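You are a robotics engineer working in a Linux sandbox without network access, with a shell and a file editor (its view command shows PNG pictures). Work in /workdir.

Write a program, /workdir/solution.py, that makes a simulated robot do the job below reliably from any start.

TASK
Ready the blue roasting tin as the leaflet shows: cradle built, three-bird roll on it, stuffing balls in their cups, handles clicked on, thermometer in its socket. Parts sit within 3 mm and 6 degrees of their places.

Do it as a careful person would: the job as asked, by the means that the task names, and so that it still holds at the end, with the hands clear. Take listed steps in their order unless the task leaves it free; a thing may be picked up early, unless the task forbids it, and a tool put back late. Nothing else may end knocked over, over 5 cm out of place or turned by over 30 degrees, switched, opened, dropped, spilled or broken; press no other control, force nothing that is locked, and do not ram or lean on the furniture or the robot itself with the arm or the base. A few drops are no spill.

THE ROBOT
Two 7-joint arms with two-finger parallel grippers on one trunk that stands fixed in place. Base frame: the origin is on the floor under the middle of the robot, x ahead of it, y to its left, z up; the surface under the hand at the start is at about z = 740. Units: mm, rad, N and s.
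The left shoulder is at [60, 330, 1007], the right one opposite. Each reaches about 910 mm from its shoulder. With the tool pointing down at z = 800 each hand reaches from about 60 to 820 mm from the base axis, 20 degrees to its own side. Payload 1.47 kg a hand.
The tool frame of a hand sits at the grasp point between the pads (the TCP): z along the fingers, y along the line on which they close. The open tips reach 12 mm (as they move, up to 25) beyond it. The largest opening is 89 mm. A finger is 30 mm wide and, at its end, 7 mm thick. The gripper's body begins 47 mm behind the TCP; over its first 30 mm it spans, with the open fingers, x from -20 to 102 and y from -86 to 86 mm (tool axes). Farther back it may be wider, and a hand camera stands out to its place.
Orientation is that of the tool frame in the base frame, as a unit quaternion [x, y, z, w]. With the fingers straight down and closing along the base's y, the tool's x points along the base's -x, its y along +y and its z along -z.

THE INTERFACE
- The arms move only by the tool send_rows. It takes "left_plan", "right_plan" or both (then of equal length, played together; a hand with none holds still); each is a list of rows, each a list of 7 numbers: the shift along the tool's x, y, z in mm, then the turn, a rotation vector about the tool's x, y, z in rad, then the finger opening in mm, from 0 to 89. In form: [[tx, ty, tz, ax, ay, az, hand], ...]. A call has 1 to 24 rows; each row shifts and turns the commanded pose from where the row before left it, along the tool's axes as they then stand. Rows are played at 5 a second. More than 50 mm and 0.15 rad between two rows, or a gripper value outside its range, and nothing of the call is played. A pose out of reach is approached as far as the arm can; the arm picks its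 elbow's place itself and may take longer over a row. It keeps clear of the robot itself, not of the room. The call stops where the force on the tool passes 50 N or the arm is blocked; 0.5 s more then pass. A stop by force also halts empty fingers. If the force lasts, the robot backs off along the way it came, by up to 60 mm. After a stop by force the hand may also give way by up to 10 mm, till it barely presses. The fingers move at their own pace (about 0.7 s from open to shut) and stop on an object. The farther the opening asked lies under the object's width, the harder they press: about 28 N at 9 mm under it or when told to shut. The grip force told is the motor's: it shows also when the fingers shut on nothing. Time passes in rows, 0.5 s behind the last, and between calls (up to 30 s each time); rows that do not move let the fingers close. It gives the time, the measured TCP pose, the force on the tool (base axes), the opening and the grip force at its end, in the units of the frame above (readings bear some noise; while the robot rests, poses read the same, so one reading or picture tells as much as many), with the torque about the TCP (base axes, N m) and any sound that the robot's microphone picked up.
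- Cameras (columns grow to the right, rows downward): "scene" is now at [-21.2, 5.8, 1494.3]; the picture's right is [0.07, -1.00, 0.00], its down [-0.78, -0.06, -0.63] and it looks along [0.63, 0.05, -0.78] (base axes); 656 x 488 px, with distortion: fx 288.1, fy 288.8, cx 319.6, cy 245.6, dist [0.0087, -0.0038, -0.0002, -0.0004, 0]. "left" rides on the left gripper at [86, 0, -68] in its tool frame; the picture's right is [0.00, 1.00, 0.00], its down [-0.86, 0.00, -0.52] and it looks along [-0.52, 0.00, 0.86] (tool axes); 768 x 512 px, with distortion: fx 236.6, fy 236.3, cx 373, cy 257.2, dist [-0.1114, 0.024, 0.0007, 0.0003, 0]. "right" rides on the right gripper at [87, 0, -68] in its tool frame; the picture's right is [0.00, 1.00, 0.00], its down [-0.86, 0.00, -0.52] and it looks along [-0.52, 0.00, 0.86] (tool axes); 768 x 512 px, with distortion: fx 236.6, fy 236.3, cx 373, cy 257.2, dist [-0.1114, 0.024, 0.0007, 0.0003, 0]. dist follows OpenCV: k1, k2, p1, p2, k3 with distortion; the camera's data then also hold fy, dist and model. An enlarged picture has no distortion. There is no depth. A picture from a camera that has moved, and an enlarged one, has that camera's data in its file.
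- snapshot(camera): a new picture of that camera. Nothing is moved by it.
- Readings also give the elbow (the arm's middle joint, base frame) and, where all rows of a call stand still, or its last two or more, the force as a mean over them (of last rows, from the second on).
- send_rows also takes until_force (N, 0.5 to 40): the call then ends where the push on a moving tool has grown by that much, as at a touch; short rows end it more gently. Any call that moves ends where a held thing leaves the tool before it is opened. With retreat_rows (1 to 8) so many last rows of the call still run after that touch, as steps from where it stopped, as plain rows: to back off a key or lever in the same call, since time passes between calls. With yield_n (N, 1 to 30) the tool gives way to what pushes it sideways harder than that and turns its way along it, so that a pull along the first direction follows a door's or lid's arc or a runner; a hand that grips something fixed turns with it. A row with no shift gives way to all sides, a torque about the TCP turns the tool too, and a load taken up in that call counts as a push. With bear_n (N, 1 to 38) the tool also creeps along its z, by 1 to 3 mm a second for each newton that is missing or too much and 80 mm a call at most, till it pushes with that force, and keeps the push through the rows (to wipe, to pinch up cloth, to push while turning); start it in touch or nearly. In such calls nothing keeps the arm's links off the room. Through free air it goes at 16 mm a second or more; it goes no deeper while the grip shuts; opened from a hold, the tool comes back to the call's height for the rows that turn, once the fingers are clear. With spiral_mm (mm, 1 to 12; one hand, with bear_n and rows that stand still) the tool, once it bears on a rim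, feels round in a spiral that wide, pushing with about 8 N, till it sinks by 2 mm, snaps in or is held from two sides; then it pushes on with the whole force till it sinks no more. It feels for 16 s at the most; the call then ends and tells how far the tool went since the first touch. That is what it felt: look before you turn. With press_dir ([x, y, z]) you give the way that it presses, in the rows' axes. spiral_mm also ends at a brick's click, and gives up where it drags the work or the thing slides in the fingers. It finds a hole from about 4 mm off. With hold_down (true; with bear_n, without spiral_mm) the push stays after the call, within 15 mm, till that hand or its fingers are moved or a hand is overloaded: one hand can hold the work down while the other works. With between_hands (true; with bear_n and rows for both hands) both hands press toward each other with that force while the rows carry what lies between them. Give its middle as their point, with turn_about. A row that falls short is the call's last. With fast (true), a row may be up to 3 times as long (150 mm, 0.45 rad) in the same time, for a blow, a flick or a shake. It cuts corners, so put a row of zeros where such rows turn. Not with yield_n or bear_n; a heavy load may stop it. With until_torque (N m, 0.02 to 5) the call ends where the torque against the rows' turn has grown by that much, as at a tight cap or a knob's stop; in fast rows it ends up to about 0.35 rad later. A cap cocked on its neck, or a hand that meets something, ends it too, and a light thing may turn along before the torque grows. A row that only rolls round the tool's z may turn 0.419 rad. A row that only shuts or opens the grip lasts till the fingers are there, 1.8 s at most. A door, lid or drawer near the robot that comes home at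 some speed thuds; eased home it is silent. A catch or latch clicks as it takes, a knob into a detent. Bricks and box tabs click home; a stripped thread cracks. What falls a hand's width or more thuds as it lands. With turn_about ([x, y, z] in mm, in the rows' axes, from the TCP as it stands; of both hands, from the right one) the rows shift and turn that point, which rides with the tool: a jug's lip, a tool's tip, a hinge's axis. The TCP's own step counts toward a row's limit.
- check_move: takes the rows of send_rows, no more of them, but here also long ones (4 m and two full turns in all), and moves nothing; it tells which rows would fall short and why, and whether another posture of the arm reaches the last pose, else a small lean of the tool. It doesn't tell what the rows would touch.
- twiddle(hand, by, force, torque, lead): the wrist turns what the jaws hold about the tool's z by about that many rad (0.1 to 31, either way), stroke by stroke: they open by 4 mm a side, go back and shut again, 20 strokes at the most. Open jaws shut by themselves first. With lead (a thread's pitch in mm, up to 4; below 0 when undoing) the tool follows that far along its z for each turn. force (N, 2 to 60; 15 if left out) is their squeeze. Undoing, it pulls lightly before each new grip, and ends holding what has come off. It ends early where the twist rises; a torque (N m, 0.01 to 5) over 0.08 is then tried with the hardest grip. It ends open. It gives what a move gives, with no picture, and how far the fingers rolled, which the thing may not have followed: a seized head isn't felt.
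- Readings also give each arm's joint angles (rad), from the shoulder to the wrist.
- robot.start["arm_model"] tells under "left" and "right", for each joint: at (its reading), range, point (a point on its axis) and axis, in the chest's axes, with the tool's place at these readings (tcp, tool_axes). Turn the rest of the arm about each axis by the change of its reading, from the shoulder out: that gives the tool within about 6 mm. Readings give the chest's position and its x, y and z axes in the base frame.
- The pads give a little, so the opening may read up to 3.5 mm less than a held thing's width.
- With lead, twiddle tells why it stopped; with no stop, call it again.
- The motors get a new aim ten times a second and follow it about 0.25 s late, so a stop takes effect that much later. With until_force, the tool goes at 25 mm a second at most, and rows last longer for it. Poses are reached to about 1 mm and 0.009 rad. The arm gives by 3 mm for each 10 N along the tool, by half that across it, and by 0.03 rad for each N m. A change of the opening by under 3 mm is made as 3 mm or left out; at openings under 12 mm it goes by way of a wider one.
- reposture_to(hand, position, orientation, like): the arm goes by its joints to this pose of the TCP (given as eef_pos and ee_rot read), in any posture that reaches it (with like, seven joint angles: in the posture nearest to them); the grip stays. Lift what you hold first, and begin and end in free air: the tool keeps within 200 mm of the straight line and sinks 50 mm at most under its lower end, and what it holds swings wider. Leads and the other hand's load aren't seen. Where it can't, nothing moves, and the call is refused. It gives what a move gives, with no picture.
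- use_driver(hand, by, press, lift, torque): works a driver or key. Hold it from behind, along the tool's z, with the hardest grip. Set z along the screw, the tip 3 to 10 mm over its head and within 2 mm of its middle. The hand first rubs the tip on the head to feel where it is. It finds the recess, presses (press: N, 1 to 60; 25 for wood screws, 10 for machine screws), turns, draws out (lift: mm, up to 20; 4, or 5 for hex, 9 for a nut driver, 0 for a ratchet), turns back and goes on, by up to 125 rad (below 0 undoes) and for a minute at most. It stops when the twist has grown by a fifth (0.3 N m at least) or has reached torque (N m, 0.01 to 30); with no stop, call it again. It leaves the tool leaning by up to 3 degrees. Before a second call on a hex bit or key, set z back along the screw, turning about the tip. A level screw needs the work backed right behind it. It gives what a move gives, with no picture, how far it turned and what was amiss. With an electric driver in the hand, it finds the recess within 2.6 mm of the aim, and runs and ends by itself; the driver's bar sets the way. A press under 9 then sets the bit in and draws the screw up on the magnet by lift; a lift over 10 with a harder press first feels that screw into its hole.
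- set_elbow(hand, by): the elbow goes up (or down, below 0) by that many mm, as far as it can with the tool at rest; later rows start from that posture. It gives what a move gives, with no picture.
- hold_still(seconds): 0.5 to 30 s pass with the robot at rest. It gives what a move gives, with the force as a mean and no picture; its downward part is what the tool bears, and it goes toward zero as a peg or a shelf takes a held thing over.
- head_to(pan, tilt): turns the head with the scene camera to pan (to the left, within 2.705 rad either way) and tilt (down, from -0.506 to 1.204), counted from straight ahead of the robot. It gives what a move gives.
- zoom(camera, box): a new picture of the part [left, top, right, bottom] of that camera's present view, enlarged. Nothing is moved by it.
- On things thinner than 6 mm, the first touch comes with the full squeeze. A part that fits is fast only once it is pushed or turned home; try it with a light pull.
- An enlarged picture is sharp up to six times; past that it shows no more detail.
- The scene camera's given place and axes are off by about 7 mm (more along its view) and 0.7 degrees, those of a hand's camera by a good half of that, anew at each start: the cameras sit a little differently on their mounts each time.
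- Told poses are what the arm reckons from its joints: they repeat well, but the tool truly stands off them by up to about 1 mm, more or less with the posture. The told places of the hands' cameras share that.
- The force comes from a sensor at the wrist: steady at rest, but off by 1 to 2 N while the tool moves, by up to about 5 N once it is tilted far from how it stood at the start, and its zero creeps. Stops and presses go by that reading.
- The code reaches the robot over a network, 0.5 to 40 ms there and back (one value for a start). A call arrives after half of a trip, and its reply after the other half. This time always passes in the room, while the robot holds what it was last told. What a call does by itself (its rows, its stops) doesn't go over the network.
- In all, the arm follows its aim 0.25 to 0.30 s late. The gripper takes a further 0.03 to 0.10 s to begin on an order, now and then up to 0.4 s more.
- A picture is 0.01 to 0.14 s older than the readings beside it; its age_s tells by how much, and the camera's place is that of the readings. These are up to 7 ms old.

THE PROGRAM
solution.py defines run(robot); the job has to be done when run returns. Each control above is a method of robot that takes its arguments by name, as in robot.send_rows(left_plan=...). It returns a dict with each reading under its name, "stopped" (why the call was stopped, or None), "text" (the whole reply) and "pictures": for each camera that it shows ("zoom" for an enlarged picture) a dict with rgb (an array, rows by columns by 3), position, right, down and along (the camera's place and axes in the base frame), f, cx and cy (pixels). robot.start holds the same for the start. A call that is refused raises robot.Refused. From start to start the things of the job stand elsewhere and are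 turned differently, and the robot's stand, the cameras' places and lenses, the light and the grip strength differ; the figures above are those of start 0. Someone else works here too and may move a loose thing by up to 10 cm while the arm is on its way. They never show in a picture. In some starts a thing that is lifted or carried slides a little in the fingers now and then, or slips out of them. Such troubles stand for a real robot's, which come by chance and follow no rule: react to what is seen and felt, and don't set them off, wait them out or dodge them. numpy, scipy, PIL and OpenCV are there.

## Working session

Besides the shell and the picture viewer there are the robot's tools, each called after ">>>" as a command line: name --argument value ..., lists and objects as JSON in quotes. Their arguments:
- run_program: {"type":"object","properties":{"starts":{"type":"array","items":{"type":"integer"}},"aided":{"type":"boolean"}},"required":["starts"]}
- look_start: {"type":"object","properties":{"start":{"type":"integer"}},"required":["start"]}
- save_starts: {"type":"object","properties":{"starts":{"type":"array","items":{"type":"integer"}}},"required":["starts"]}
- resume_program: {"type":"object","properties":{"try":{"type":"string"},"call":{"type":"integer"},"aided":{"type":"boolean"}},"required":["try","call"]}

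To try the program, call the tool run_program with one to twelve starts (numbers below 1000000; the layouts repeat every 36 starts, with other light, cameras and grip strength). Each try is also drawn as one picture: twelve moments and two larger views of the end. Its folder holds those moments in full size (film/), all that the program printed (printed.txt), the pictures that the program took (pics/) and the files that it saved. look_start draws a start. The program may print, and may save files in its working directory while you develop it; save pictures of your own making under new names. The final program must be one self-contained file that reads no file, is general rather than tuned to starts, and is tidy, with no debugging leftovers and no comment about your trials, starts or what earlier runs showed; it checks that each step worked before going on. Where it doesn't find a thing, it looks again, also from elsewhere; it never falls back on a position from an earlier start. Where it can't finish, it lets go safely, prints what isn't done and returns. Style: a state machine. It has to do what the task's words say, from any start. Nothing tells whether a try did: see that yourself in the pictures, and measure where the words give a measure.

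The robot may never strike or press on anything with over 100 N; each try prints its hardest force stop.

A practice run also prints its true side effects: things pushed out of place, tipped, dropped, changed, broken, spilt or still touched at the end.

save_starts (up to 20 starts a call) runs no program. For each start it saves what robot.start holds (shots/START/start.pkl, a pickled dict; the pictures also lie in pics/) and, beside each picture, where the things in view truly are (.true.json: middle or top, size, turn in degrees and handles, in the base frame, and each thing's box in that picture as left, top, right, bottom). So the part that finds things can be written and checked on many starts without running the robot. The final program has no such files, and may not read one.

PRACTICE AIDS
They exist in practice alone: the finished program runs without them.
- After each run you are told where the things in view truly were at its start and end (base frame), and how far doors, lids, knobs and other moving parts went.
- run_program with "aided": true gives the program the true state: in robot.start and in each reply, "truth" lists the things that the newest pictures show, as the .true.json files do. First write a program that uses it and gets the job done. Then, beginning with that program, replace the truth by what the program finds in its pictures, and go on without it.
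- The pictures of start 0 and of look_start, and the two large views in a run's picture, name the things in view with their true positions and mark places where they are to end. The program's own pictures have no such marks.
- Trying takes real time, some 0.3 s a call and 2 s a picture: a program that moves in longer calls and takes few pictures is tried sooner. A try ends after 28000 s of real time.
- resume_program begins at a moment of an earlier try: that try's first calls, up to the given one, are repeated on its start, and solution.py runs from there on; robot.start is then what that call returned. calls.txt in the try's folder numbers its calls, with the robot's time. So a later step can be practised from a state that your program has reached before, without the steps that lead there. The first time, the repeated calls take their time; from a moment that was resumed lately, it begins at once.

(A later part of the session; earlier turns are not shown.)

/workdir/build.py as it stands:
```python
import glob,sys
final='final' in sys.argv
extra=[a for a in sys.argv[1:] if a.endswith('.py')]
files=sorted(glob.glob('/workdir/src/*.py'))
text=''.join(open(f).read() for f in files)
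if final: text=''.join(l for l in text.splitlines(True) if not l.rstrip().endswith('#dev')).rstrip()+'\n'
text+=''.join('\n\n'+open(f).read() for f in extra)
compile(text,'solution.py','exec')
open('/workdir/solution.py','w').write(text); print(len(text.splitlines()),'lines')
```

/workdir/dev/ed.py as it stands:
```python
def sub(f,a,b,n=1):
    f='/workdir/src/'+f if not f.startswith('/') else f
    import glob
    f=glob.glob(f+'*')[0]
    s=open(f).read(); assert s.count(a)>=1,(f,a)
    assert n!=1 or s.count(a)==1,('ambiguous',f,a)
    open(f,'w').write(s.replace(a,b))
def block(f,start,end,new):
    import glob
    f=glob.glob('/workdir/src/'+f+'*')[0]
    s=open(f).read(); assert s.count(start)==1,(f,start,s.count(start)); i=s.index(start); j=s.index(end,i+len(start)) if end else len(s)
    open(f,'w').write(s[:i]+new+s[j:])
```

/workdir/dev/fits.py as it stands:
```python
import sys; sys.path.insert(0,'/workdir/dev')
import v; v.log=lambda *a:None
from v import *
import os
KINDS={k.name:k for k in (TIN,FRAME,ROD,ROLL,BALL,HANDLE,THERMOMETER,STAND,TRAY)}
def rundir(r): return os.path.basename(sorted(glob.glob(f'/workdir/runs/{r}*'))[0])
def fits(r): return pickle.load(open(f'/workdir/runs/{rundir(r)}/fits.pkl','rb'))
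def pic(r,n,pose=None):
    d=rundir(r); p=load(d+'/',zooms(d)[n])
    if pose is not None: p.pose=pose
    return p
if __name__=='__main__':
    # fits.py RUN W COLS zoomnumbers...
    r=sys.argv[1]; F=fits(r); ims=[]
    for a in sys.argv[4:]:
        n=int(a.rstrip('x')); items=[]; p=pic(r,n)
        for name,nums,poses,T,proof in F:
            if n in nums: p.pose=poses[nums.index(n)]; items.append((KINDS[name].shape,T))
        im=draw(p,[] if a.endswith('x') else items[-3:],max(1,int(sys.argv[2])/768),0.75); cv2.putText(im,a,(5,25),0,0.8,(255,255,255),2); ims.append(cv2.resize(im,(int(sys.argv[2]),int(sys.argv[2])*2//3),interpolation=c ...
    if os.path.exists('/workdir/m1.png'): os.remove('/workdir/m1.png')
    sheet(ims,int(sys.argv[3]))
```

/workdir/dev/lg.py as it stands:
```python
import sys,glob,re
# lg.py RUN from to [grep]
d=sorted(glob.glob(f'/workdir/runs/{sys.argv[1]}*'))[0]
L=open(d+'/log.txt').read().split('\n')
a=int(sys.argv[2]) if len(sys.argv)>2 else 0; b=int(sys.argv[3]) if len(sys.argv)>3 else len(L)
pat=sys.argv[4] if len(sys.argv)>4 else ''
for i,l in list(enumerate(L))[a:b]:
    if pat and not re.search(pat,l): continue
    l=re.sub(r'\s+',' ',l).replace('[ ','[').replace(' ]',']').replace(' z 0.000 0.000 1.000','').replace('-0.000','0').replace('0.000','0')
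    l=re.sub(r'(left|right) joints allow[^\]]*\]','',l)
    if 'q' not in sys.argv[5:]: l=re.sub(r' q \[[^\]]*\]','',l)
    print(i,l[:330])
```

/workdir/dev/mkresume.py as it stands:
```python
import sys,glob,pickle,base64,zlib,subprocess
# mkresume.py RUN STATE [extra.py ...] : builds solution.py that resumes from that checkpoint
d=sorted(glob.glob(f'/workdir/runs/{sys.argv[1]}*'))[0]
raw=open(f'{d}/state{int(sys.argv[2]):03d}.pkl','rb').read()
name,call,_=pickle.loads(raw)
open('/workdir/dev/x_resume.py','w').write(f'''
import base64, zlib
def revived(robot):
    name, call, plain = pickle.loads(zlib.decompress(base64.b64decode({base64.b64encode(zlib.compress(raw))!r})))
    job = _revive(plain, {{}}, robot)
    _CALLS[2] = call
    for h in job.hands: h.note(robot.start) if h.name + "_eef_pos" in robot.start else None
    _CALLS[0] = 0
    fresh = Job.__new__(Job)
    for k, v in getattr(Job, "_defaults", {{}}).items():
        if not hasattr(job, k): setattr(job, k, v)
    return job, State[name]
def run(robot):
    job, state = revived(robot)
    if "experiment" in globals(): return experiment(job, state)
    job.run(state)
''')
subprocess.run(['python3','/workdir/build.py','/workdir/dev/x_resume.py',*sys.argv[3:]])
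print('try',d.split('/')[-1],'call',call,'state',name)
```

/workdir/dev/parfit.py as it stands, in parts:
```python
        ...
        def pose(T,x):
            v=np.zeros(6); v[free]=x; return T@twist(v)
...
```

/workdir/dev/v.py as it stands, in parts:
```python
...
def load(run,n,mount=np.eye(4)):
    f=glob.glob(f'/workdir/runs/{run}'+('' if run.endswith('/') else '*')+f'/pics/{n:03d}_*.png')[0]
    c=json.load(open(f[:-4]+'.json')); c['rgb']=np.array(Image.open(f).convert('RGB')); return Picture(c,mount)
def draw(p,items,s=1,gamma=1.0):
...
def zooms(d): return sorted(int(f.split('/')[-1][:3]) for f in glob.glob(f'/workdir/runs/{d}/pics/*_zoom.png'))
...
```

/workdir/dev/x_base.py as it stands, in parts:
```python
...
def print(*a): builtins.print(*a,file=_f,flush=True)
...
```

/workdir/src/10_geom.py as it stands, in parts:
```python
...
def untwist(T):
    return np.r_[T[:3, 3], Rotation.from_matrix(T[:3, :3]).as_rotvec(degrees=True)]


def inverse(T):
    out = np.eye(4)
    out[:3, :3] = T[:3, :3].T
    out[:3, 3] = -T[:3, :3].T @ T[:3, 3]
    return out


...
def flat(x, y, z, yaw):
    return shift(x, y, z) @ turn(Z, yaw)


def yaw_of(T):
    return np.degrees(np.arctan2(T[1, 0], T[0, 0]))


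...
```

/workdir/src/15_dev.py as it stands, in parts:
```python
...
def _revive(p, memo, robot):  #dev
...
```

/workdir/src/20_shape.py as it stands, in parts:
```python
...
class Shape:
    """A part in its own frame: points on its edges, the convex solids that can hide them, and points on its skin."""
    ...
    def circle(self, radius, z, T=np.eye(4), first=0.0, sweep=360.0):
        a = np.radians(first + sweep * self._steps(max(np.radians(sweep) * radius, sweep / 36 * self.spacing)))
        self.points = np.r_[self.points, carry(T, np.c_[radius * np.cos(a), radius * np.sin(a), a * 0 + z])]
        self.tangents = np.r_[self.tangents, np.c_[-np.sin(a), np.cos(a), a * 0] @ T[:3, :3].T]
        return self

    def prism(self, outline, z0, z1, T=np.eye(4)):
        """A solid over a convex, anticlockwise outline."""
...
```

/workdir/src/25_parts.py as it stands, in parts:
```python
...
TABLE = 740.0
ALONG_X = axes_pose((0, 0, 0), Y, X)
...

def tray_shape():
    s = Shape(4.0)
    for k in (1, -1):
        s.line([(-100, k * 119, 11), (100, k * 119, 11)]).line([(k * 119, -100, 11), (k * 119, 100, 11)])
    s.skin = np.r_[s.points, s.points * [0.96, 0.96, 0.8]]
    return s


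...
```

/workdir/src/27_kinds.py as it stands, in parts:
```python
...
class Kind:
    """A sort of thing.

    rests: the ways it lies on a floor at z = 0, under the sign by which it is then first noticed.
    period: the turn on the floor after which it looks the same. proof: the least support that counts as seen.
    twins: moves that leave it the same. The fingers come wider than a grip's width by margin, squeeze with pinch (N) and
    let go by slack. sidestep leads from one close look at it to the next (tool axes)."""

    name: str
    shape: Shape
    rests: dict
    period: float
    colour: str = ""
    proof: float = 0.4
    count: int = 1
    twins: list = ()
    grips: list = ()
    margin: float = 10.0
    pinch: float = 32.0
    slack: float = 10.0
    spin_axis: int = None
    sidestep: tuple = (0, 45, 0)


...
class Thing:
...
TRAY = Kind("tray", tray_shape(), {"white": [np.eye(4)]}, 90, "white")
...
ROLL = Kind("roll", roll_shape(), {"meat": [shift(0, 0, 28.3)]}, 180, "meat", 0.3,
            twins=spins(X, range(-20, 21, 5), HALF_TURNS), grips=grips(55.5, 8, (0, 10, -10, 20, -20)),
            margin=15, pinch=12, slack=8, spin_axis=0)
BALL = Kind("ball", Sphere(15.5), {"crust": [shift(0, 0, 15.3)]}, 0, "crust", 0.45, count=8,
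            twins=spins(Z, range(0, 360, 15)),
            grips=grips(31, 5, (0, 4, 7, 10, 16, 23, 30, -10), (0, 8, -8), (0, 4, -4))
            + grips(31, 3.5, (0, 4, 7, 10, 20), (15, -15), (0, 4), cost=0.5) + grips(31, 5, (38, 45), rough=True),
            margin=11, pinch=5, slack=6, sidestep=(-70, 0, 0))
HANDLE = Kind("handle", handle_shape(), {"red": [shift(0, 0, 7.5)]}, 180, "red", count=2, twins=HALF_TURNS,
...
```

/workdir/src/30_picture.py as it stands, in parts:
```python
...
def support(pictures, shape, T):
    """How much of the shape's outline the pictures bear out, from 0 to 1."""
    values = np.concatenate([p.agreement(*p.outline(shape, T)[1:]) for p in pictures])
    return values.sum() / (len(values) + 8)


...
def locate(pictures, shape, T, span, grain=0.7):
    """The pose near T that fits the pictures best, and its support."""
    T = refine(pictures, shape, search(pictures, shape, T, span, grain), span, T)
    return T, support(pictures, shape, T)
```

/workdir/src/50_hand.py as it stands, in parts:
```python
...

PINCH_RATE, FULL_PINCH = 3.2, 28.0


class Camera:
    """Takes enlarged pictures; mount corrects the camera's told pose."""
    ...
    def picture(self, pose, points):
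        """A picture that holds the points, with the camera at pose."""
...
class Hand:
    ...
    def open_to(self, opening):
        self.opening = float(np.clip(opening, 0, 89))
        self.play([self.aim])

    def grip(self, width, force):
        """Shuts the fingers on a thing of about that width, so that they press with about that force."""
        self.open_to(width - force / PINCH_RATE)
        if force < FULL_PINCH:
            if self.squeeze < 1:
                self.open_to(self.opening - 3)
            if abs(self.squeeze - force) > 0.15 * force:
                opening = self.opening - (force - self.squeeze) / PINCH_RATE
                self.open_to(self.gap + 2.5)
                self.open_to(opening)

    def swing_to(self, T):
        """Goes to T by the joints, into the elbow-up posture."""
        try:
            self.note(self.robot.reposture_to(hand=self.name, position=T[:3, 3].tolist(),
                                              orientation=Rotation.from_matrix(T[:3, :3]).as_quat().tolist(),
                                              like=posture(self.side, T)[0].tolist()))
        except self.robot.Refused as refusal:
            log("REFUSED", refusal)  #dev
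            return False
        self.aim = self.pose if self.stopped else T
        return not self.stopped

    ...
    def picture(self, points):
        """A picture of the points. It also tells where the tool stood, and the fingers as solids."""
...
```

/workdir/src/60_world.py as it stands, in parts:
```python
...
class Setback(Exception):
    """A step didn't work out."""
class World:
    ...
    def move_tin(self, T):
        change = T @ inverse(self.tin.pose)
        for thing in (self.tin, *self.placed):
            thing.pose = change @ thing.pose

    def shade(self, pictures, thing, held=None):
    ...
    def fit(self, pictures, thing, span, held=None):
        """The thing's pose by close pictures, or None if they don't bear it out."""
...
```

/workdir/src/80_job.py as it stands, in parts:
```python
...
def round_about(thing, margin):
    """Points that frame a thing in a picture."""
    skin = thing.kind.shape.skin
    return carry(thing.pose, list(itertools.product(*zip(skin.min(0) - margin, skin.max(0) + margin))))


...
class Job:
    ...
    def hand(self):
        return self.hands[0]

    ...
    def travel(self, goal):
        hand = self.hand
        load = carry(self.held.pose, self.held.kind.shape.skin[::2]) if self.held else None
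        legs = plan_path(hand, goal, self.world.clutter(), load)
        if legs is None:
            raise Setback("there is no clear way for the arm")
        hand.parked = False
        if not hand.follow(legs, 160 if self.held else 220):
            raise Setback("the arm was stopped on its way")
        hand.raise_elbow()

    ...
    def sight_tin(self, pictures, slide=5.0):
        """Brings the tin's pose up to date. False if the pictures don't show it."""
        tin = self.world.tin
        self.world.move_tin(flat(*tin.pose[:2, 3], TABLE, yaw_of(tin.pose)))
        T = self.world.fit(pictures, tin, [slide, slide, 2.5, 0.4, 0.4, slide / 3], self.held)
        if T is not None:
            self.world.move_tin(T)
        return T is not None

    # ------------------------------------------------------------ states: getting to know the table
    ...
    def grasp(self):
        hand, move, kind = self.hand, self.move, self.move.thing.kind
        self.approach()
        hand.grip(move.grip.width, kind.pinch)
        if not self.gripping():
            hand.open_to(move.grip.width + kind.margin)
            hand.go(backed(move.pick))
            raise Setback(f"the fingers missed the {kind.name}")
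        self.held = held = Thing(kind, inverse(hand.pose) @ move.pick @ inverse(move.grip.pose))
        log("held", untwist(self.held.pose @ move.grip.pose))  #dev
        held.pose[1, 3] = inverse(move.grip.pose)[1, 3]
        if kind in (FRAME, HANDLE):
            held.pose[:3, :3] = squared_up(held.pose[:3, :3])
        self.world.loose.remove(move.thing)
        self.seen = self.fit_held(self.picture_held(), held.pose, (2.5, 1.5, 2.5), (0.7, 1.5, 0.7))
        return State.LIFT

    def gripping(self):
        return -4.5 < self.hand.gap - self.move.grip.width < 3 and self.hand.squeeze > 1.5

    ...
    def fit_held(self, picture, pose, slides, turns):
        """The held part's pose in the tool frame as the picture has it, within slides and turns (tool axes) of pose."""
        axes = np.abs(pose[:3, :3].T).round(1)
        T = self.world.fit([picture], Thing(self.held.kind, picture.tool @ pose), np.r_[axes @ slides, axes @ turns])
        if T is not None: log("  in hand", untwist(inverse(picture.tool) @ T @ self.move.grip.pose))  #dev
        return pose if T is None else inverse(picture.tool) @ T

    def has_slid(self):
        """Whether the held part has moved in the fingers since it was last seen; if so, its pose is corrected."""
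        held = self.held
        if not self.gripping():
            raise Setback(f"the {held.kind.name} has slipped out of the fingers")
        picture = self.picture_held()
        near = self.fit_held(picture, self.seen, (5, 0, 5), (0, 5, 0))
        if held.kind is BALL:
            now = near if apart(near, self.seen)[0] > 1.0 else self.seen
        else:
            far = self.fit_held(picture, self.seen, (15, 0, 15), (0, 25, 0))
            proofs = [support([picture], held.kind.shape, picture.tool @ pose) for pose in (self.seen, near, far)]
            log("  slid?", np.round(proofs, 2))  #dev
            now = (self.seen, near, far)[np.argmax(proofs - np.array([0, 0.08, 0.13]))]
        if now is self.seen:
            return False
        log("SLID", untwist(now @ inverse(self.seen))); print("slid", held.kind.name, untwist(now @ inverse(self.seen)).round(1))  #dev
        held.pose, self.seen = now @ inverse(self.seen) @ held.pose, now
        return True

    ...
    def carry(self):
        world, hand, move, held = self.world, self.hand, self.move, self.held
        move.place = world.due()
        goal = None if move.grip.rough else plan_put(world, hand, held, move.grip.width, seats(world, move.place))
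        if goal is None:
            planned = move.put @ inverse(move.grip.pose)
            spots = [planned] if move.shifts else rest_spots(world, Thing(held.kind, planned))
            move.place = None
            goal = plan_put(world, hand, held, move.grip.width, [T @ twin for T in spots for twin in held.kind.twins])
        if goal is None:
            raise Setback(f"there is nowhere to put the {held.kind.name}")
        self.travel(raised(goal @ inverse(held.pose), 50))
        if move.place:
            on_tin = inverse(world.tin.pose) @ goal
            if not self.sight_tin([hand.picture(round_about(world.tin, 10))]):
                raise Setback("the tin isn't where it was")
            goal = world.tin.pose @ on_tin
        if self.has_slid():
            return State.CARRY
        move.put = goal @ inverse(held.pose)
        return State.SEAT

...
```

View /workdir/m1.png

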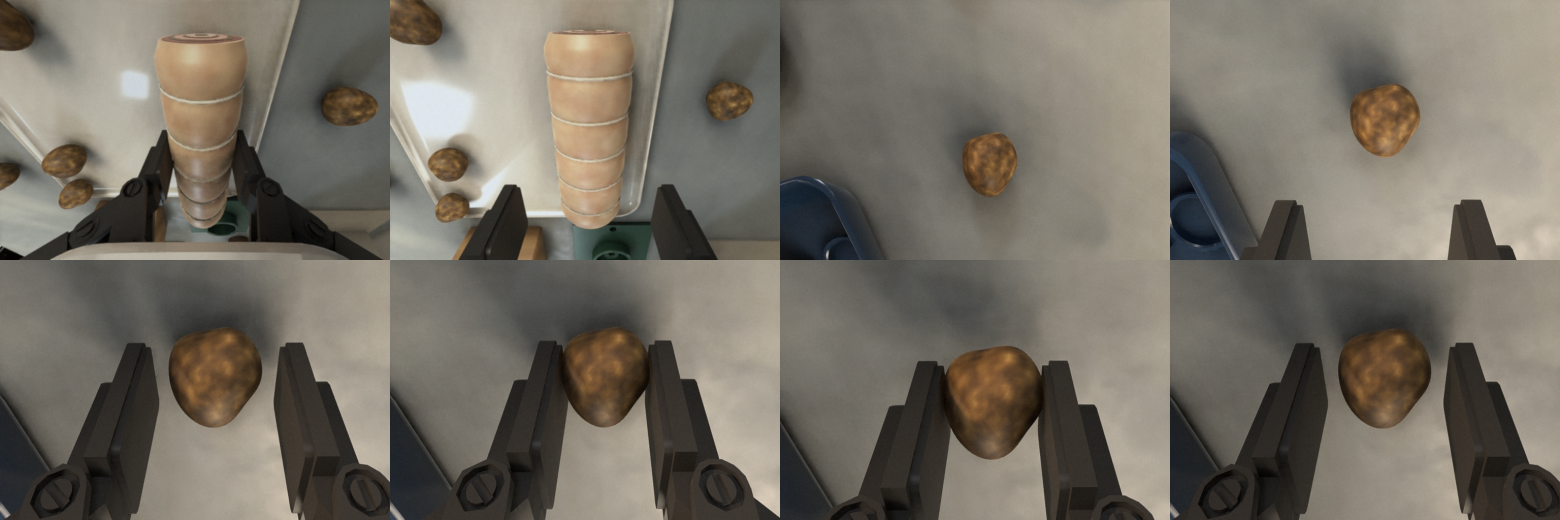

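```bash
cd /workdir && python3 - <<'E'
import sys; sys.path.insert(0,'dev')
from ed import *
sub('27','''    twins: moves that leave it the same. The fingers come wider than a grip's width by margin, squeeze with pinch (N) and
    let go by slack. sidestep leads from one close look at it to the next (tool axes)."""''','''    twins: moves that leave it the same. The fingers come wider than a grip's width by margin, shut under it by bite (food
    only so far that it keeps no dent) and let go by slack. squashed: its shape in the fingers, if that is another.
    sidestep leads from one close look at it to the next (tool axes)."""''')
sub('27','    pinch: float = 32.0\n','    bite: float = 10.0\n')
sub('27','    spin_axis: int = None\n','    squashed: Shape = None\n    spin_axis: int = None\n')
sub('27','margin=15, pinch=12, slack=8, spin_axis=0)','margin=15, bite=9, slack=8, squashed=squashed_roll_shape(), spin_axis=0)')
sub('27','margin=11, pinch=5, slack=6','margin=11, bite=3, slack=6')
block('50','    def grip(self','    def swing_to','')
sub('50','PINCH_RATE, FULL_PINCH = 3.2, 28.0\n\n\n','')
sub('80','hand.grip(move.grip.width, kind.pinch)','hand.open_to(move.grip.width - kind.bite)\n        if kind is BALL and hand.squeeze < 1.5:\n            hand.open_to(hand.opening - 3)')
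sub('80','''        return -4.5 < self.hand.gap - self.move.grip.width < 3 and self.hand.squeeze > 1.5''','''        hand = self.hand
        return max(hand.opening + 0.7, 3) < hand.gap < self.move.grip.width + 3 and hand.squeeze > 1.5''')
sub('25','def tray_shape','''def squashed_roll_shape():
    s, section = Shape(3.0), np.diag([1, 0.85, 1.0, 1]) @ ALONG_X
    for x, radius in ((-77.5, 22.3), (-55, 28.3), (-27.5, 28.3), (0, 28.3), (27.5, 28.3), (55, 28.3), (77.5, 22.3)):
        s.circle(radius, x, section)
    a = np.radians(np.arange(12) * 30)
    return s.prism(np.c_[24 * np.cos(a), 28 * np.sin(a)], -70, 70, ALONG_X)


def tray_shape''')
E
cat > /tmp/t.py <<'E'
import sys; sys.path.insert(0,'/workdir/dev')
import v; v.log=lambda *a:None
from v import *
st=pickle.load(open('/workdir/runs/011_start0/state029.pkl','rb'))
class R: start={}
job=v._revive(st[2],{},R)
h=[h for h in job.hands if h.name=='right'][0]
z=zooms('013_start0')[-8:]
p=load('013_start0/',z[0],h.camera.mount)
T0=flat(735.3,-254,772.5,90.2)
ims=[]
for sy,sz in ((0.85,1.0),(0.85,1.08),(0.82,1.15)):
    s, section = Shape(3.0), np.diag([1, sy, sz, 1]) @ ALONG_X
    for x, radius in ((-77.5, 22.3), (-55, 28.3), (-27.5, 28.3), (0, 28.3), (27.5, 28.3), (55, 28.3), (77.5, 22.3)):
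        s.circle(radius, x, section)
    a = np.radians(np.arange(12) * 30)
    s.prism(np.c_[28*sy * np.cos(a), 28*sz * np.sin(a)], -70, 70, ALONG_X)
    T,pr=locate([p],s,T0,[4,2,5,0,3,1]); print(sy,sz,untwist(inverse(T0)@T),pr)
    ims.append(draw(p,[(s,T)],1)[60:480,230:560])
Image.fromarray(np.hstack(ims)).resize((1485,630)).save('/workdir/m1.png')
E
python3 /tmp/t.py
```

```text
0.85 1.0 [ 0.41 -1.71 -1.14  0.    0.13 -0.07] 0.6848162712758398
0.85 1.08 [ 0.28 -1.66 -3.33 -0.    0.21  0.  ] 0.696657121054432
0.82 1.15 [ 0.36 -1.07 -3.81  0.    0.26 -0.16] 0.6591117052805431
```

View /workdir/m1.png

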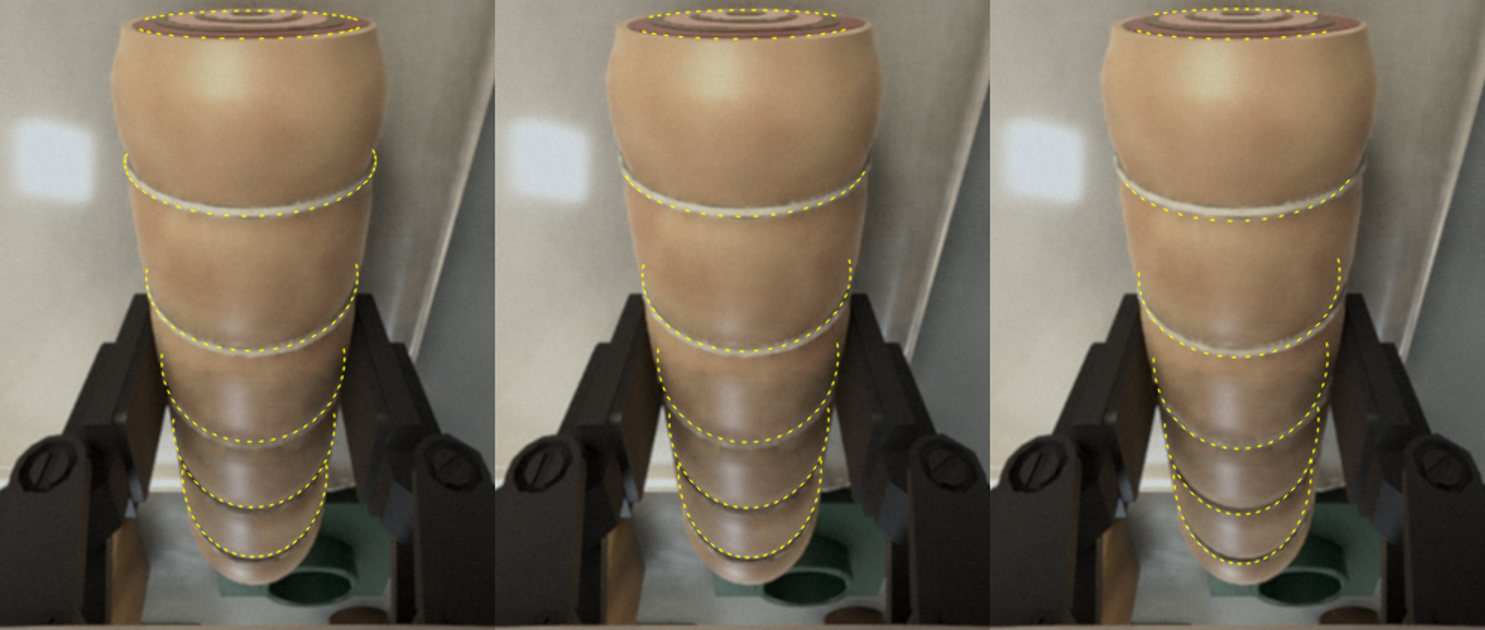

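```bash
cd /workdir && python3 - <<'E'
import sys; sys.path.insert(0,'dev')
from ed import *
sub('27','    squashed: Shape = None\n','    squashed: "Kind" = None\n')
sub('27','squashed=squashed_roll_shape(), spin_axis=0)','''spin_axis=0,
            squashed=Kind("squashed roll", squashed_roll_shape(), {}, 180, proof=0.3, spin_axis=0))''')
sub('27','squashed: its shape in the fingers, if that is another.','squashed: how it looks in the fingers, if they change it.')
sub('80','''        T = self.world.fit([picture], Thing(self.held.kind, picture.tool @ pose), np.r_[axes @ slides, axes @ turns])''','''        thing = Thing(self.held.kind.squashed or self.held.kind, picture.tool @ pose)
        T = self.world.fit([picture], thing, np.r_[axes @ slides, axes @ turns])''')
sub('80','''            proofs = [support([picture], held.kind.shape, picture.tool @ pose) for pose in (self.seen, near, far)]''','''            shape = (held.kind.squashed or held.kind).shape
            proofs = [support([picture], shape, picture.tool @ pose) for pose in (self.seen, near, far)]''')
sub('/workdir/dev/fits.py','STAND,TRAY)','STAND,TRAY,ROLL.squashed)')
E
python3 dev/mkresume.py 011 29
```

```text
1931 lines
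try 011_start0 call 212 state CHOOSE
```

>>> resume_program --try "011_start0" --call 212

```text
start 0: the program ran to its end; ended at 393 s after 54 calls; force stops 0; side effects: none; picture: runs/014_start0/film.png
truly, at the start (base frame, mm): blue roasting tin middle [665.0, 60.0, 758.0], turned -90.0 degrees; cradle frame middle [574.0, 318.0, 791.0], turned -95.0 degrees; cradle frame middle [570.0, 270.0, 791.0], turned -95.0 degrees; cradle rod middle [710.0, 375.0, 759.0], turned -95.0 degrees; cradle rod middle [742.0, 372.0, 759.0], turned -95.0 degrees; cradle rod middle [774.0, 370.0, 759.0], turned -95.0 degrees; cradle rod middle [805.0, 367.0, 759.0], turned -95.0 degrees; cradle rod middle [837.0, 365.0, 759.0], turned -95.0 degrees; three-bird roll middle [734.0, -254.0, 772.0], turned -90.0 degrees; stuffing ball middle [621.0, -170.0, 759.0], turned 67.0 degrees; stuffing ball middle [471.0, -71.0, 755.0], turned -67.0 degrees; stuffing ball middle [434.0, -275.0, 755.0], turned 153.0 degrees; stuffing ball middle [603.0, -287.0, 759.0], turned -13.0 degrees; stuffing ball middle [508.0, -317.0, 755.0], turned 102.0 degrees; stuffing ball middle [846.0, -225.0, 755.0], turned -126.0 degrees; stuffing ball middle [453.0, -191.0, 755.0], turned -87.0 degrees
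truly, at the end (base frame, mm): blue roasting tin middle [665.0, 60.0, 758.0], turned -90.0 degrees; cradle frame middle [664.0, 156.0, 787.0], turned -90.0 degrees; cradle frame middle [665.0, -34.0, 787.0], turned -90.0 degrees; cradle rod middle [687.0, 61.0, 780.0], turned -90.0 degrees; cradle rod middle [665.0, 61.0, 770.0], turned -89.0 degrees; cradle rod middle [643.0, 61.0, 780.0], turned -90.0 degrees; cradle rod middle [707.0, 61.0, 786.0], turned -90.0 degrees; cradle rod middle [624.0, 61.0, 786.0], turned -90.0 degrees; three-bird roll middle [665.0, 60.0, 803.0], turned -90.0 degrees; stuffing ball middle [621.0, -170.0, 759.0], turned 67.0 degrees; stuffing ball middle [754.0, 27.0, 759.0], turned 37.0 degrees; stuffing ball middle [434.0, -275.0, 755.0], turned 153.0 degrees; stuffing ball middle [603.0, -287.0, 759.0], turned -13.0 degrees; stuffing ball middle [508.0, -317.0, 755.0], turned 102.0 degrees; stuffing ball middle [846.0, -225.0, 755.0], turned -126.0 degrees; stuffing ball middle [453.0, -191.0, 755.0], turned -87.0 degrees
setback in CHOOSE no ball can be brought to its place
```

```bash
cd /workdir && python3 dev/lg.py 014 0 400 | grep -v 'play\|zoom' | cut -c1-210
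```

```text
0  l t 309.1 [623.3 60.3 877.4] e [0.13 -0. -0.9 -0.07 0.25 -0.1] F [-0.3 0.6 0.6] M [-0.09 -0.05 -0.02] gap 16.0 0.0 1.34 times; it has an f, cx and cy of its own
1  r t 309.1 [261. -449.7 1169.5] e [0.94 -0.32 0.45 -0.11 0.11 -0.11] F [0.9 0.2 0.2] M [-0.04 0.13 0.] gap 88.8 0.0 1.34 times; it has an f, cx and cy of its own
2 == CHOOSE
3 checkpoint 0 call 212
4 move right roll (735.2 -254.5 786.0 yaw 89.6 z 0 0 -1.000) -> (663.4 59.9 818.6 yaw 90.2 z 0.086 -0.002 -0.996) True
5 == AIM
7  l t 313.4 [231. 359.1 1201.6] e [1. 0.9 -1.6 -0.23 -0.46 -0.] F [-0.2 0.7 0.7] M [-0.1 -0.04 -0.02] gap 16.0 0.0 
9  r t 317.4 [691.2 -253.6 856.3] e [0.66 1.04 -0.29 -0.24 -0.08 -0.03] F [0.3 -0.2 0.3] M [0.03 0.04 0.01] gap 69.9 0.0 
12  r t 319.2 [735.4 -254.1 855.9] e [0.44 0.24 0.11 -0.24 -0.08 -0.03] F [0.3 -0.1 -0.2] M [0.01 0.04 0.] gap 69.9 0.1 
14  fit roll (735.3 -253.9 774.3 yaw 90.2 z 0 0.021 1.000) moved [0.65 -0.16 1.95 0. 1.18 0.55] proof 0.64
15 == GRASP
17  r t 321.4 [735.7 -252.3 820.] e [0.64 0.39 -0.07 -0.08 0.13 0.03] F [0.6 -0.1 0.3] M [0.01 0.09 0.] gap 69.9 0.0 
19  r t 323.3 [736.1 -253.4 788.4] e [0.19 0.79 -0.45 -0.17 0.21 0.03] F [0.5 0.2 0.1] M [-0.03 0.07 -0.01] gap 69.9 0.0 
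21  r t 324.3 [736.2 -253.5 789.] e [0.08 0.89 -1.05 -0.08 0.13 0.03] F [0.4 0.2 1.9] M [-0.01 0.15 0.01] gap 48.1 5.0 
22 held [-0.08 -0.89 1.05 0.08 -0.13 -0.03]
24  fit squashed roll (737.6 -253.7 771.9 yaw 90.4 z -0.002 0.002 1.000) moved [-0.27 -0.37 -2.31 0. -1.1 0.15] proof 0.73
25  in hand [-0.61 0.38 3.36 0.09 0.98 -0.18]
26 == LIFT
28  r t 326.1 [735.7 -253.8 837.9] e [-0.22 0.14 0.34 -0.08 0.13 0.03] F [0.6 -0.5 -4.9] M [0.07 0.09 0.] gap 47.7 4.0 
30  fit squashed roll (737.5 -254.3 821.4 yaw 90.4 z -0.002 0.008 1.000) moved [-0.09 -0. 0.59 -0. 0.36 -0.] proof 0.71
31  in hand [-0.62 0.38 2.77 0.08 0.62 -0.18]
32  fit squashed roll (737.5 -254.3 821.4 yaw 90.4 z -0.002 0.008 1.000) moved [-0.08 -0. 0.59 -0. 0.36 -0.] proof 0.71
33  in hand [-0.62 0.38 2.77 0.08 0.62 -0.18]
34  slid? [0.7 0.71 0.71]
35 == CARRY
36 checkpoint 1 call 223
38  r t 331.8 [663.4 59.6 868.4] e [-0.4 -0.02 1.22 -0.13 -0.15 -0.22] F [0.5 0.2 -3.9] M [-0.03 0.09 0.] gap 47.7 4.0 
40  fit tin (665.6 59.9 739.7 yaw -90.1 z -0.001 0.001 1.000) moved [-0.19 1.02 -0.27 0.06 -0.04 -0.28] proof 0.76
42  fit squashed roll (666.5 60.3 852.5 yaw 90.7 z -0.090 -0.014 0.996) moved [0.4 0. 0.9 -0. 0.01 -0.] proof 0.72
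43  in hand [-0.22 0.38 2.45 0.09 0.96 -0.18]
44  fit squashed roll (666.5 60.3 852.5 yaw 90.6 z -0.090 -0.014 0.996) moved [0.42 -0. 0.93 -0. 0.03 -0.] proof 0.72
45  in hand [-0.2 0.38 2.42 0.08 0.94 -0.18]
46  slid? [0.69 0.72 0.72]
47 == SEAT
48 checkpoint 2 call 226
50  r t 333.9 [663.8 60.2 824.7] e [0.14 -0.41 0.66 0.04 -0.33 -0.02] F [0.8 0. -3.9] M [0. 0.12 0.] gap 47.7 4.5 
52  r t 334.9 [663.6 60.2 824.3] e [0.25 -0.93 1.01 0.04 -0.33 -0.02] F [0.6 -0.3 -3.9] M [0.04 0.09 0.01] gap 47.7 4.6 
54  r t 335.8 [664.8 60. 823.6] e [0.09 0.03 1.49 0.04 -0.33 -0.02] F [0.5 -0.3 -4.] M [0.05 0.08 0.] gap 47.7 4.5 
56  r t 336.8 [664.8 59.9 824.] e [-0.09 0.57 0.65 0.04 -0.33 -0.02] F [0.6 -0.5 -4.2] M [0.07 0.09 0.01] gap 47.7 4.0 
58  r t 337.7 [663.9 60. 824.6] e [-0.11 0.25 0.01 0.04 -0.33 -0.02] F [0.5 -0.1 -4.3] M [0.01 0.07 0.01] gap 47.7 4.8 
59 seat error [-0.06 -0.32 0.76 0.04 -0.33 -0.02]
61  r t 341.0 [663. 60.2 818.7] e [0.09 -0.49 -1.86 -0.04 -0.41 -0.02] F [0.4 0.1 -1.6] M [-0.04 0.09 0.01] gap 47.7 4.3 stopped in row 13 (right hand): the force on the tool changed by as much as was asked; th
62 seat height 0.31
63 == RELEASE
64 checkpoint 3 call 232
66  r t 342.0 [663.1 60.3 818.9] e [0.19 -0.53 -0.25 -0.04 -0.41 -0.02] F [0.5 -0.4 0.1] M [0.06 0.08 0.01] gap 63.6 0.0 
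68  r t 343.5 [660.5 59.9 843.7] e [-0.18 -0.89 -0.19 -0.04 -0.41 -0.02] F [0.6 -0.1 0.3] M [0.02 0.08 0.] gap 63.6 0.0 
70  r t 345.3 [656.6 59.8 888.9] e [-0.21 -0.72 -0.55 0.04 -0.33 -0.02] F [0.6 -0.1 0.3] M [0.02 0.09 0.01] gap 63.6 0.0 
71 == CHECK
74  fit tin (665.7 59.9 739.7 yaw -90.1 z -0.002 -0.001 0.999) moved [0.04 0.16 -0.27 0.09 0.04 -0.] proof 0.72
75  fit roll (665.4 59.2 804.1 yaw -89.8 z -0.002 0.028 0.998) moved [0.61 -0.19 0.53 -0. -1.62 0.31] proof 0.74
76 placed roll [0.61 -0.19 0.53 -0. -1.62 0.31]
77 == CHOOSE
78 checkpoint 4 call 237
79 move left ball (474.5 -63.7 773.9 yaw -105.0 z -0.045 -0.168 -0.985) -> (744.4 26.7 777.6 yaw -0.1 z 0.177 0.001 -0.983) True
80 == AIM
82  r t 351.1 [259.2 -451.1 1169.8] e [-0.8 1.1 0.2 0.11 -0. -0.46] F [0.7 0.3 0.] M [-0.05 0.1 0.] gap 63.6 0.0 
83  r t 352.4 [260. -450.3 1169.8] e [0.22 0. 0.15 0.11 -0.11 0.11] F [0.8 0. 0.2] M [0.01 0.11 0.] gap 63.6 0.0 
85  l t 356.6 [492.5 12.5 830.9] e [2.83 2.37 0.3 -0.36 0.27 -0.11] F [-0.6 0.5 0.6] M [-0.05 -0.1 0.] gap 42.0 0.2 
88  l t 358.4 [477. -52.6 842.8] e [0.78 0.49 0.2 -0.52 0.3 -0.12] F [-0.4 0.6 0.6] M [-0.07 -0.07 0.] gap 42.0 0.0 
89  l t 359.3 [477.2 -52.3 842.7] e [0.42 0.37 0.24 -0.38 0.34 -0.1] F [-0.5 0.6 0.5] M [-0.06 -0.08 0.] gap 42.0 0.1 
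91  fit ball (471.4 -69.9 756.5 yaw 0.0) moved [-1.25 0.9 1.24 0. 0. 0.] proof 1.0
92 == GRASP
94  l t 361.4 [474. -58. 805.7] e [0.55 0.55 1.09 -0.52 0.3 -0.12] F [-0.3 0.6 0.9] M [-0.05 -0.05 0.] gap 42.0 0.2 
96  l t 363.4 [472.6 -63.3 774.8] e [0.59 0.53 0.47 -0.52 0.3 -0.12] F [-0.3 0.6 0.7] M [-0.06 -0.05 -0.01] gap 42.0 0.0 
98  l t 364.3 [472.6 -63.6 775.6] e [1.01 0.46 -0.27 -0.34 0.43 -0.1] F [-0.4 0.5 1.9] M [-0.09 -0.09 0.] gap 29.6 3.4 
99 held [-1.01 -0.46 0.26 0.34 -0.43 0.1]
101  fit ball (470.6 -69.2 756.8 yaw -105.1 z 0.002 -0.001 1.000) moved [0.11 -1.07 0.27 0. 0. 0.] proof 0.93
102  in hand [-0.86 1.18 0.02 0.34 -0.43 0.1]
103 == LIFT
105  l t 366.1 [473.2 -63. 825.6] e [0.16 -0.02 -0.36 -0.51 0.29 -0.12] F [-0.2 0.7 0.5] M [-0.07 -0.03 -0.01] gap 29.6 4.3 
107  fit ball (471.0 -68.6 807.0 yaw -105.1 z 0.002 -0.001 1.000) moved [0.06 -0.23 0.11 0. 0. 0.] proof 0.95
108  in hand [-0.78 1.41 -0.07 0.34 -0.43 0.1]
109 == CARRY
110 checkpoint 5 call 250
112  l t 371.6 [698.7 17.5 897.9] e [0.15 -0.31 2.16 -0.38 -0.23 0.13] F [-0.5 1.1 0.6] M [-0.14 -0.07 -0.05] gap 29.6 3.8 
114  l t 374.4 [745.5 26.5 826.7] e [-0.09 0.32 1.38 -0.27 -0.28 0.11] F [-0.4 1. 0.8] M [-0.14 -0.04 -0.04] gap 29.6 3.8 
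116  fit tin (663.0 59.6 739.8 yaw -89.9 z -0.003 -0.001 0.996) moved [0.3 -2.73 -0.19 0.13 0.02 0.22] proof 0.64
118  fit ball (751.9 26.8 807.7 yaw -0.2 z -0.008 0.007 1.000) moved [-0.14 -0. -0.35 0. 0. 0.] proof 0.88
119  in hand [-1.07 1.18 0.34 0.34 -0.43 0.1]
120 == SEAT
121 checkpoint 6 call 254
123  l t 376.4 [744.8 26.1 783.9] e [-0.83 0.36 0.39 -0.28 -0.24 0.19] F [-0.3 1.1 0.5] M [-0.16 -0.03 -0.05] gap 29.6 3.3 
125  l t 377.3 [746.1 26.3 784.] e [-0.12 0.46 0.42 -0.28 -0.24 0.19] F [-0.3 1.1 0.6] M [-0.14 -0.02 -0.05] gap 29.6 4.1 
127  l t 378.2 [746. 26.3 784.] e [0.22 0.59 0.49 -0.28 -0.24 0.19] F [-0.3 1.1 0.6] M [-0.15 -0.02 -0.05] gap 29.6 3.9 
129  l t 379.2 [744.7 26.2 783.8] e [-0.73 0.82 0.51 -0.28 -0.24 0.19] F [-0.3 1.2 0.8] M [-0.16 -0.03 -0.05] gap 29.6 3.0 
131  l t 380.1 [745.8 26.1 784.1] e [-0.13 1. 0.21 -0.28 -0.24 0.19] F [-0.4 1.3 0.8] M [-0.18 -0.04 -0.05] gap 29.6 3.2 
132 seat error [0.2 0.37 0.38 -0.28 -0.24 0.19]
134  l t 382.9 [745.4 26.7 779.8] e [0.23 0.39 -3.89 -0.28 -0.24 0.19] F [-0.4 1.3 1.3] M [-0.16 -0.03 -0.04] gap 29.6 3.7 stopped in row 11 (left hand): the force on the tool changed by as much as was asked; t
135 seat height 2.37
136 == RELEASE
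137 checkpoint 7 call 260
139  l t 383.8 [745.3 26.7 779.7] e [-0.59 0.37 -0.01 -0.28 -0.24 0.19] F [-0.3 1.3 0.7] M [-0.19 -0.04 -0.05] gap 37.2 0.1 
141  l t 385.4 [741.3 27.2 804.6] e [0.04 0. -0.22 -0.28 -0.24 0.19] F [-0.1 1.1 0.9] M [-0.15 0.01 -0.05] gap 37.2 0.1 
143  l t 387.1 [733.4 27.5 848.3] e [0.29 -0.07 0.37 -0.28 -0.24 0.19] F [-0.3 1.1 0.8] M [-0.16 -0.03 -0.05] gap 37.2 0.0 
144 == CHECK
147  fit tin (658.2 60.0 736.9 yaw -89.9 z -0.004 -0.002 0.978) moved [-0.44 -5.14 -3.03 -0.13 0.03 0.21] proof 0.63
148  fit ball (749.7 26.6 753.0 yaw -90.3 z -0.019 -0.005 0.935) moved [-0.85 -14.35 0.24 0. -0. 0.] proof 0.96
149 placed ball [-0.85 -14.35 0.24 0. -0. 0.]
150 == CHOOSE
151 checkpoint 8 call 265
152 SETBACK no ball can be brought to its place
153 == RECOVER
154 checkpoint 9 call 265
155 == FINISH
156 checkpoint 10 call 265
158  l t 392.7 [231. 361.3 1201.6] e [1. -1.3 -1.6 -0.11 -0.23 0.11] F [-0.6 0.8 0.7] M [-0.1 -0.1 -0.02] gap 37.2 0.0 
159 
```

```bash
cd /workdir && python3 - <<'E'
import sys; sys.path.insert(0,'dev')
from ed import *
sub('60','''        change = T @ inverse(self.tin.pose)
        for thing in (self.tin, *self.placed):
            thing.pose = change @ thing.pose
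''','''        self.tin.pose = flat(*T[:2, 3], TABLE, yaw_of(T))
        for place in self.places:
            if place.part:
                place.part.pose = self.tin.pose @ place.pose
''')
sub('80','''        tin = self.world.tin
        self.world.move_tin(flat(*tin.pose[:2, 3], TABLE, yaw_of(tin.pose)))
        T = self.world.fit(pictures, tin, [slide, slide, 2.5, 0.4, 0.4, slide / 3], self.held)
        if T is not None:
            self.world.move_tin(T)
        return T is not None
''','''        T = self.world.fit(pictures, self.world.tin, [slide, slide, 2.5, 0.4, 0.4, slide / 3], self.held)
        if T is not None:
            self.world.move_tin(T)
        return T
''')
sub('80','''            if not self.sight_tin([hand.picture(round_about(world.tin, 10))]):
                raise Setback("the tin isn't where it was")
            goal = world.tin.pose @ on_tin''','''            tin = self.sight_tin([hand.picture(round_about(world.tin, 10))])
            if tin is None:
                raise Setback("the tin isn't where it was")
            goal = tin @ on_tin''')
sub('80','''Brings the tin's pose up to date. False if the pictures don't show it.''','''Brings the tin's pose up to date and returns it as these pictures have it, or None.''')
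E
cat >> dev/x_fix.py <<'E'
_revived = revived
def revived(robot):
    job, state = _revived(robot)
    job.world.move_tin(job.world.tin.pose)
    return job, state
E
python3 dev/mkresume.py 011 29 dev/x_fix.py
```

```text
1938 lines
try 011_start0 call 212 state CHOOSE
```

>>> resume_program --try "011_start0" --call 212

```text
start 0: the program ran to its end; ended at 794 s after 343 calls; force stops 0; side effects: none; picture: runs/015_start0/film.png
truly, at the start (base frame, mm): blue roasting tin middle [665.0, 60.0, 758.0], turned -90.0 degrees; cradle frame middle [574.0, 318.0, 791.0], turned -95.0 degrees; cradle frame middle [570.0, 270.0, 791.0], turned -95.0 degrees; cradle rod middle [710.0, 375.0, 759.0], turned -95.0 degrees; cradle rod middle [742.0, 372.0, 759.0], turned -95.0 degrees; cradle rod middle [774.0, 370.0, 759.0], turned -95.0 degrees; cradle rod middle [805.0, 367.0, 759.0], turned -95.0 degrees; cradle rod middle [837.0, 365.0, 759.0], turned -95.0 degrees; three-bird roll middle [734.0, -254.0, 772.0], turned -90.0 degrees; stuffing ball middle [621.0, -170.0, 759.0], turned 67.0 degrees; stuffing ball middle [471.0, -71.0, 755.0], turned -67.0 degrees; stuffing ball middle [434.0, -275.0, 755.0], turned 153.0 degrees; stuffing ball middle [603.0, -287.0, 759.0], turned -13.0 degrees; stuffing ball middle [508.0, -317.0, 755.0], turned 102.0 degrees; stuffing ball middle [846.0, -225.0, 755.0], turned -126.0 degrees; stuffing ball middle [453.0, -191.0, 755.0], turned -87.0 degrees
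truly, at the end (base frame, mm): blue roasting tin middle [665.0, 60.0, 758.0], turned -90.0 degrees; cradle frame middle [666.0, 156.0, 787.0], turned -90.0 degrees; cradle frame middle [666.0, -35.0, 787.0], turned -90.0 degrees; cradle rod middle [688.0, 60.0, 780.0], turned -90.0 degrees; cradle rod middle [666.0, 60.0, 770.0], turned -90.0 degrees; cradle rod middle [644.0, 60.0, 780.0], turned -90.0 degrees; cradle rod middle [708.0, 60.0, 786.0], turned -90.0 degrees; cradle rod middle [625.0, 60.0, 786.0], turned -90.0 degrees; three-bird roll middle [666.0, 60.0, 803.0], turned -90.0 degrees; stuffing ball middle [751.0, 28.0, 759.0], turned 38.0 degrees; stuffing ball middle [580.0, 28.0, 759.0], turned -51.0 degrees; stuffing ball middle [581.0, -39.0, 759.0], turned 103.0 degrees; stuffing ball middle [580.0, 159.0, 759.0], turned 8.0 degrees; stuffing ball middle [751.0, 93.0, 759.0], turned -27.0 degrees; stuffing ball middle [579.0, 93.0, 759.0], turned 87.0 degrees; oven thermometer middle [832.0, 155.0, 753.0], turned 173.0 degrees
slid ball [-2.4 -0.6  2.   0.   0.  -0. ]
slid ball [-1.1  0.   1.7  0.   0.   0. ]
slid ball [-1.9  0.   1.8 -0.   0.   0. ]
slid ball [-3.5  0.5  3.5 -0.   0.   0. ]
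slid ball [ 1.1  0.2 -0.9 -0.  -0.  -0. ]
setback in GRASP the fingers missed the thermometer
```

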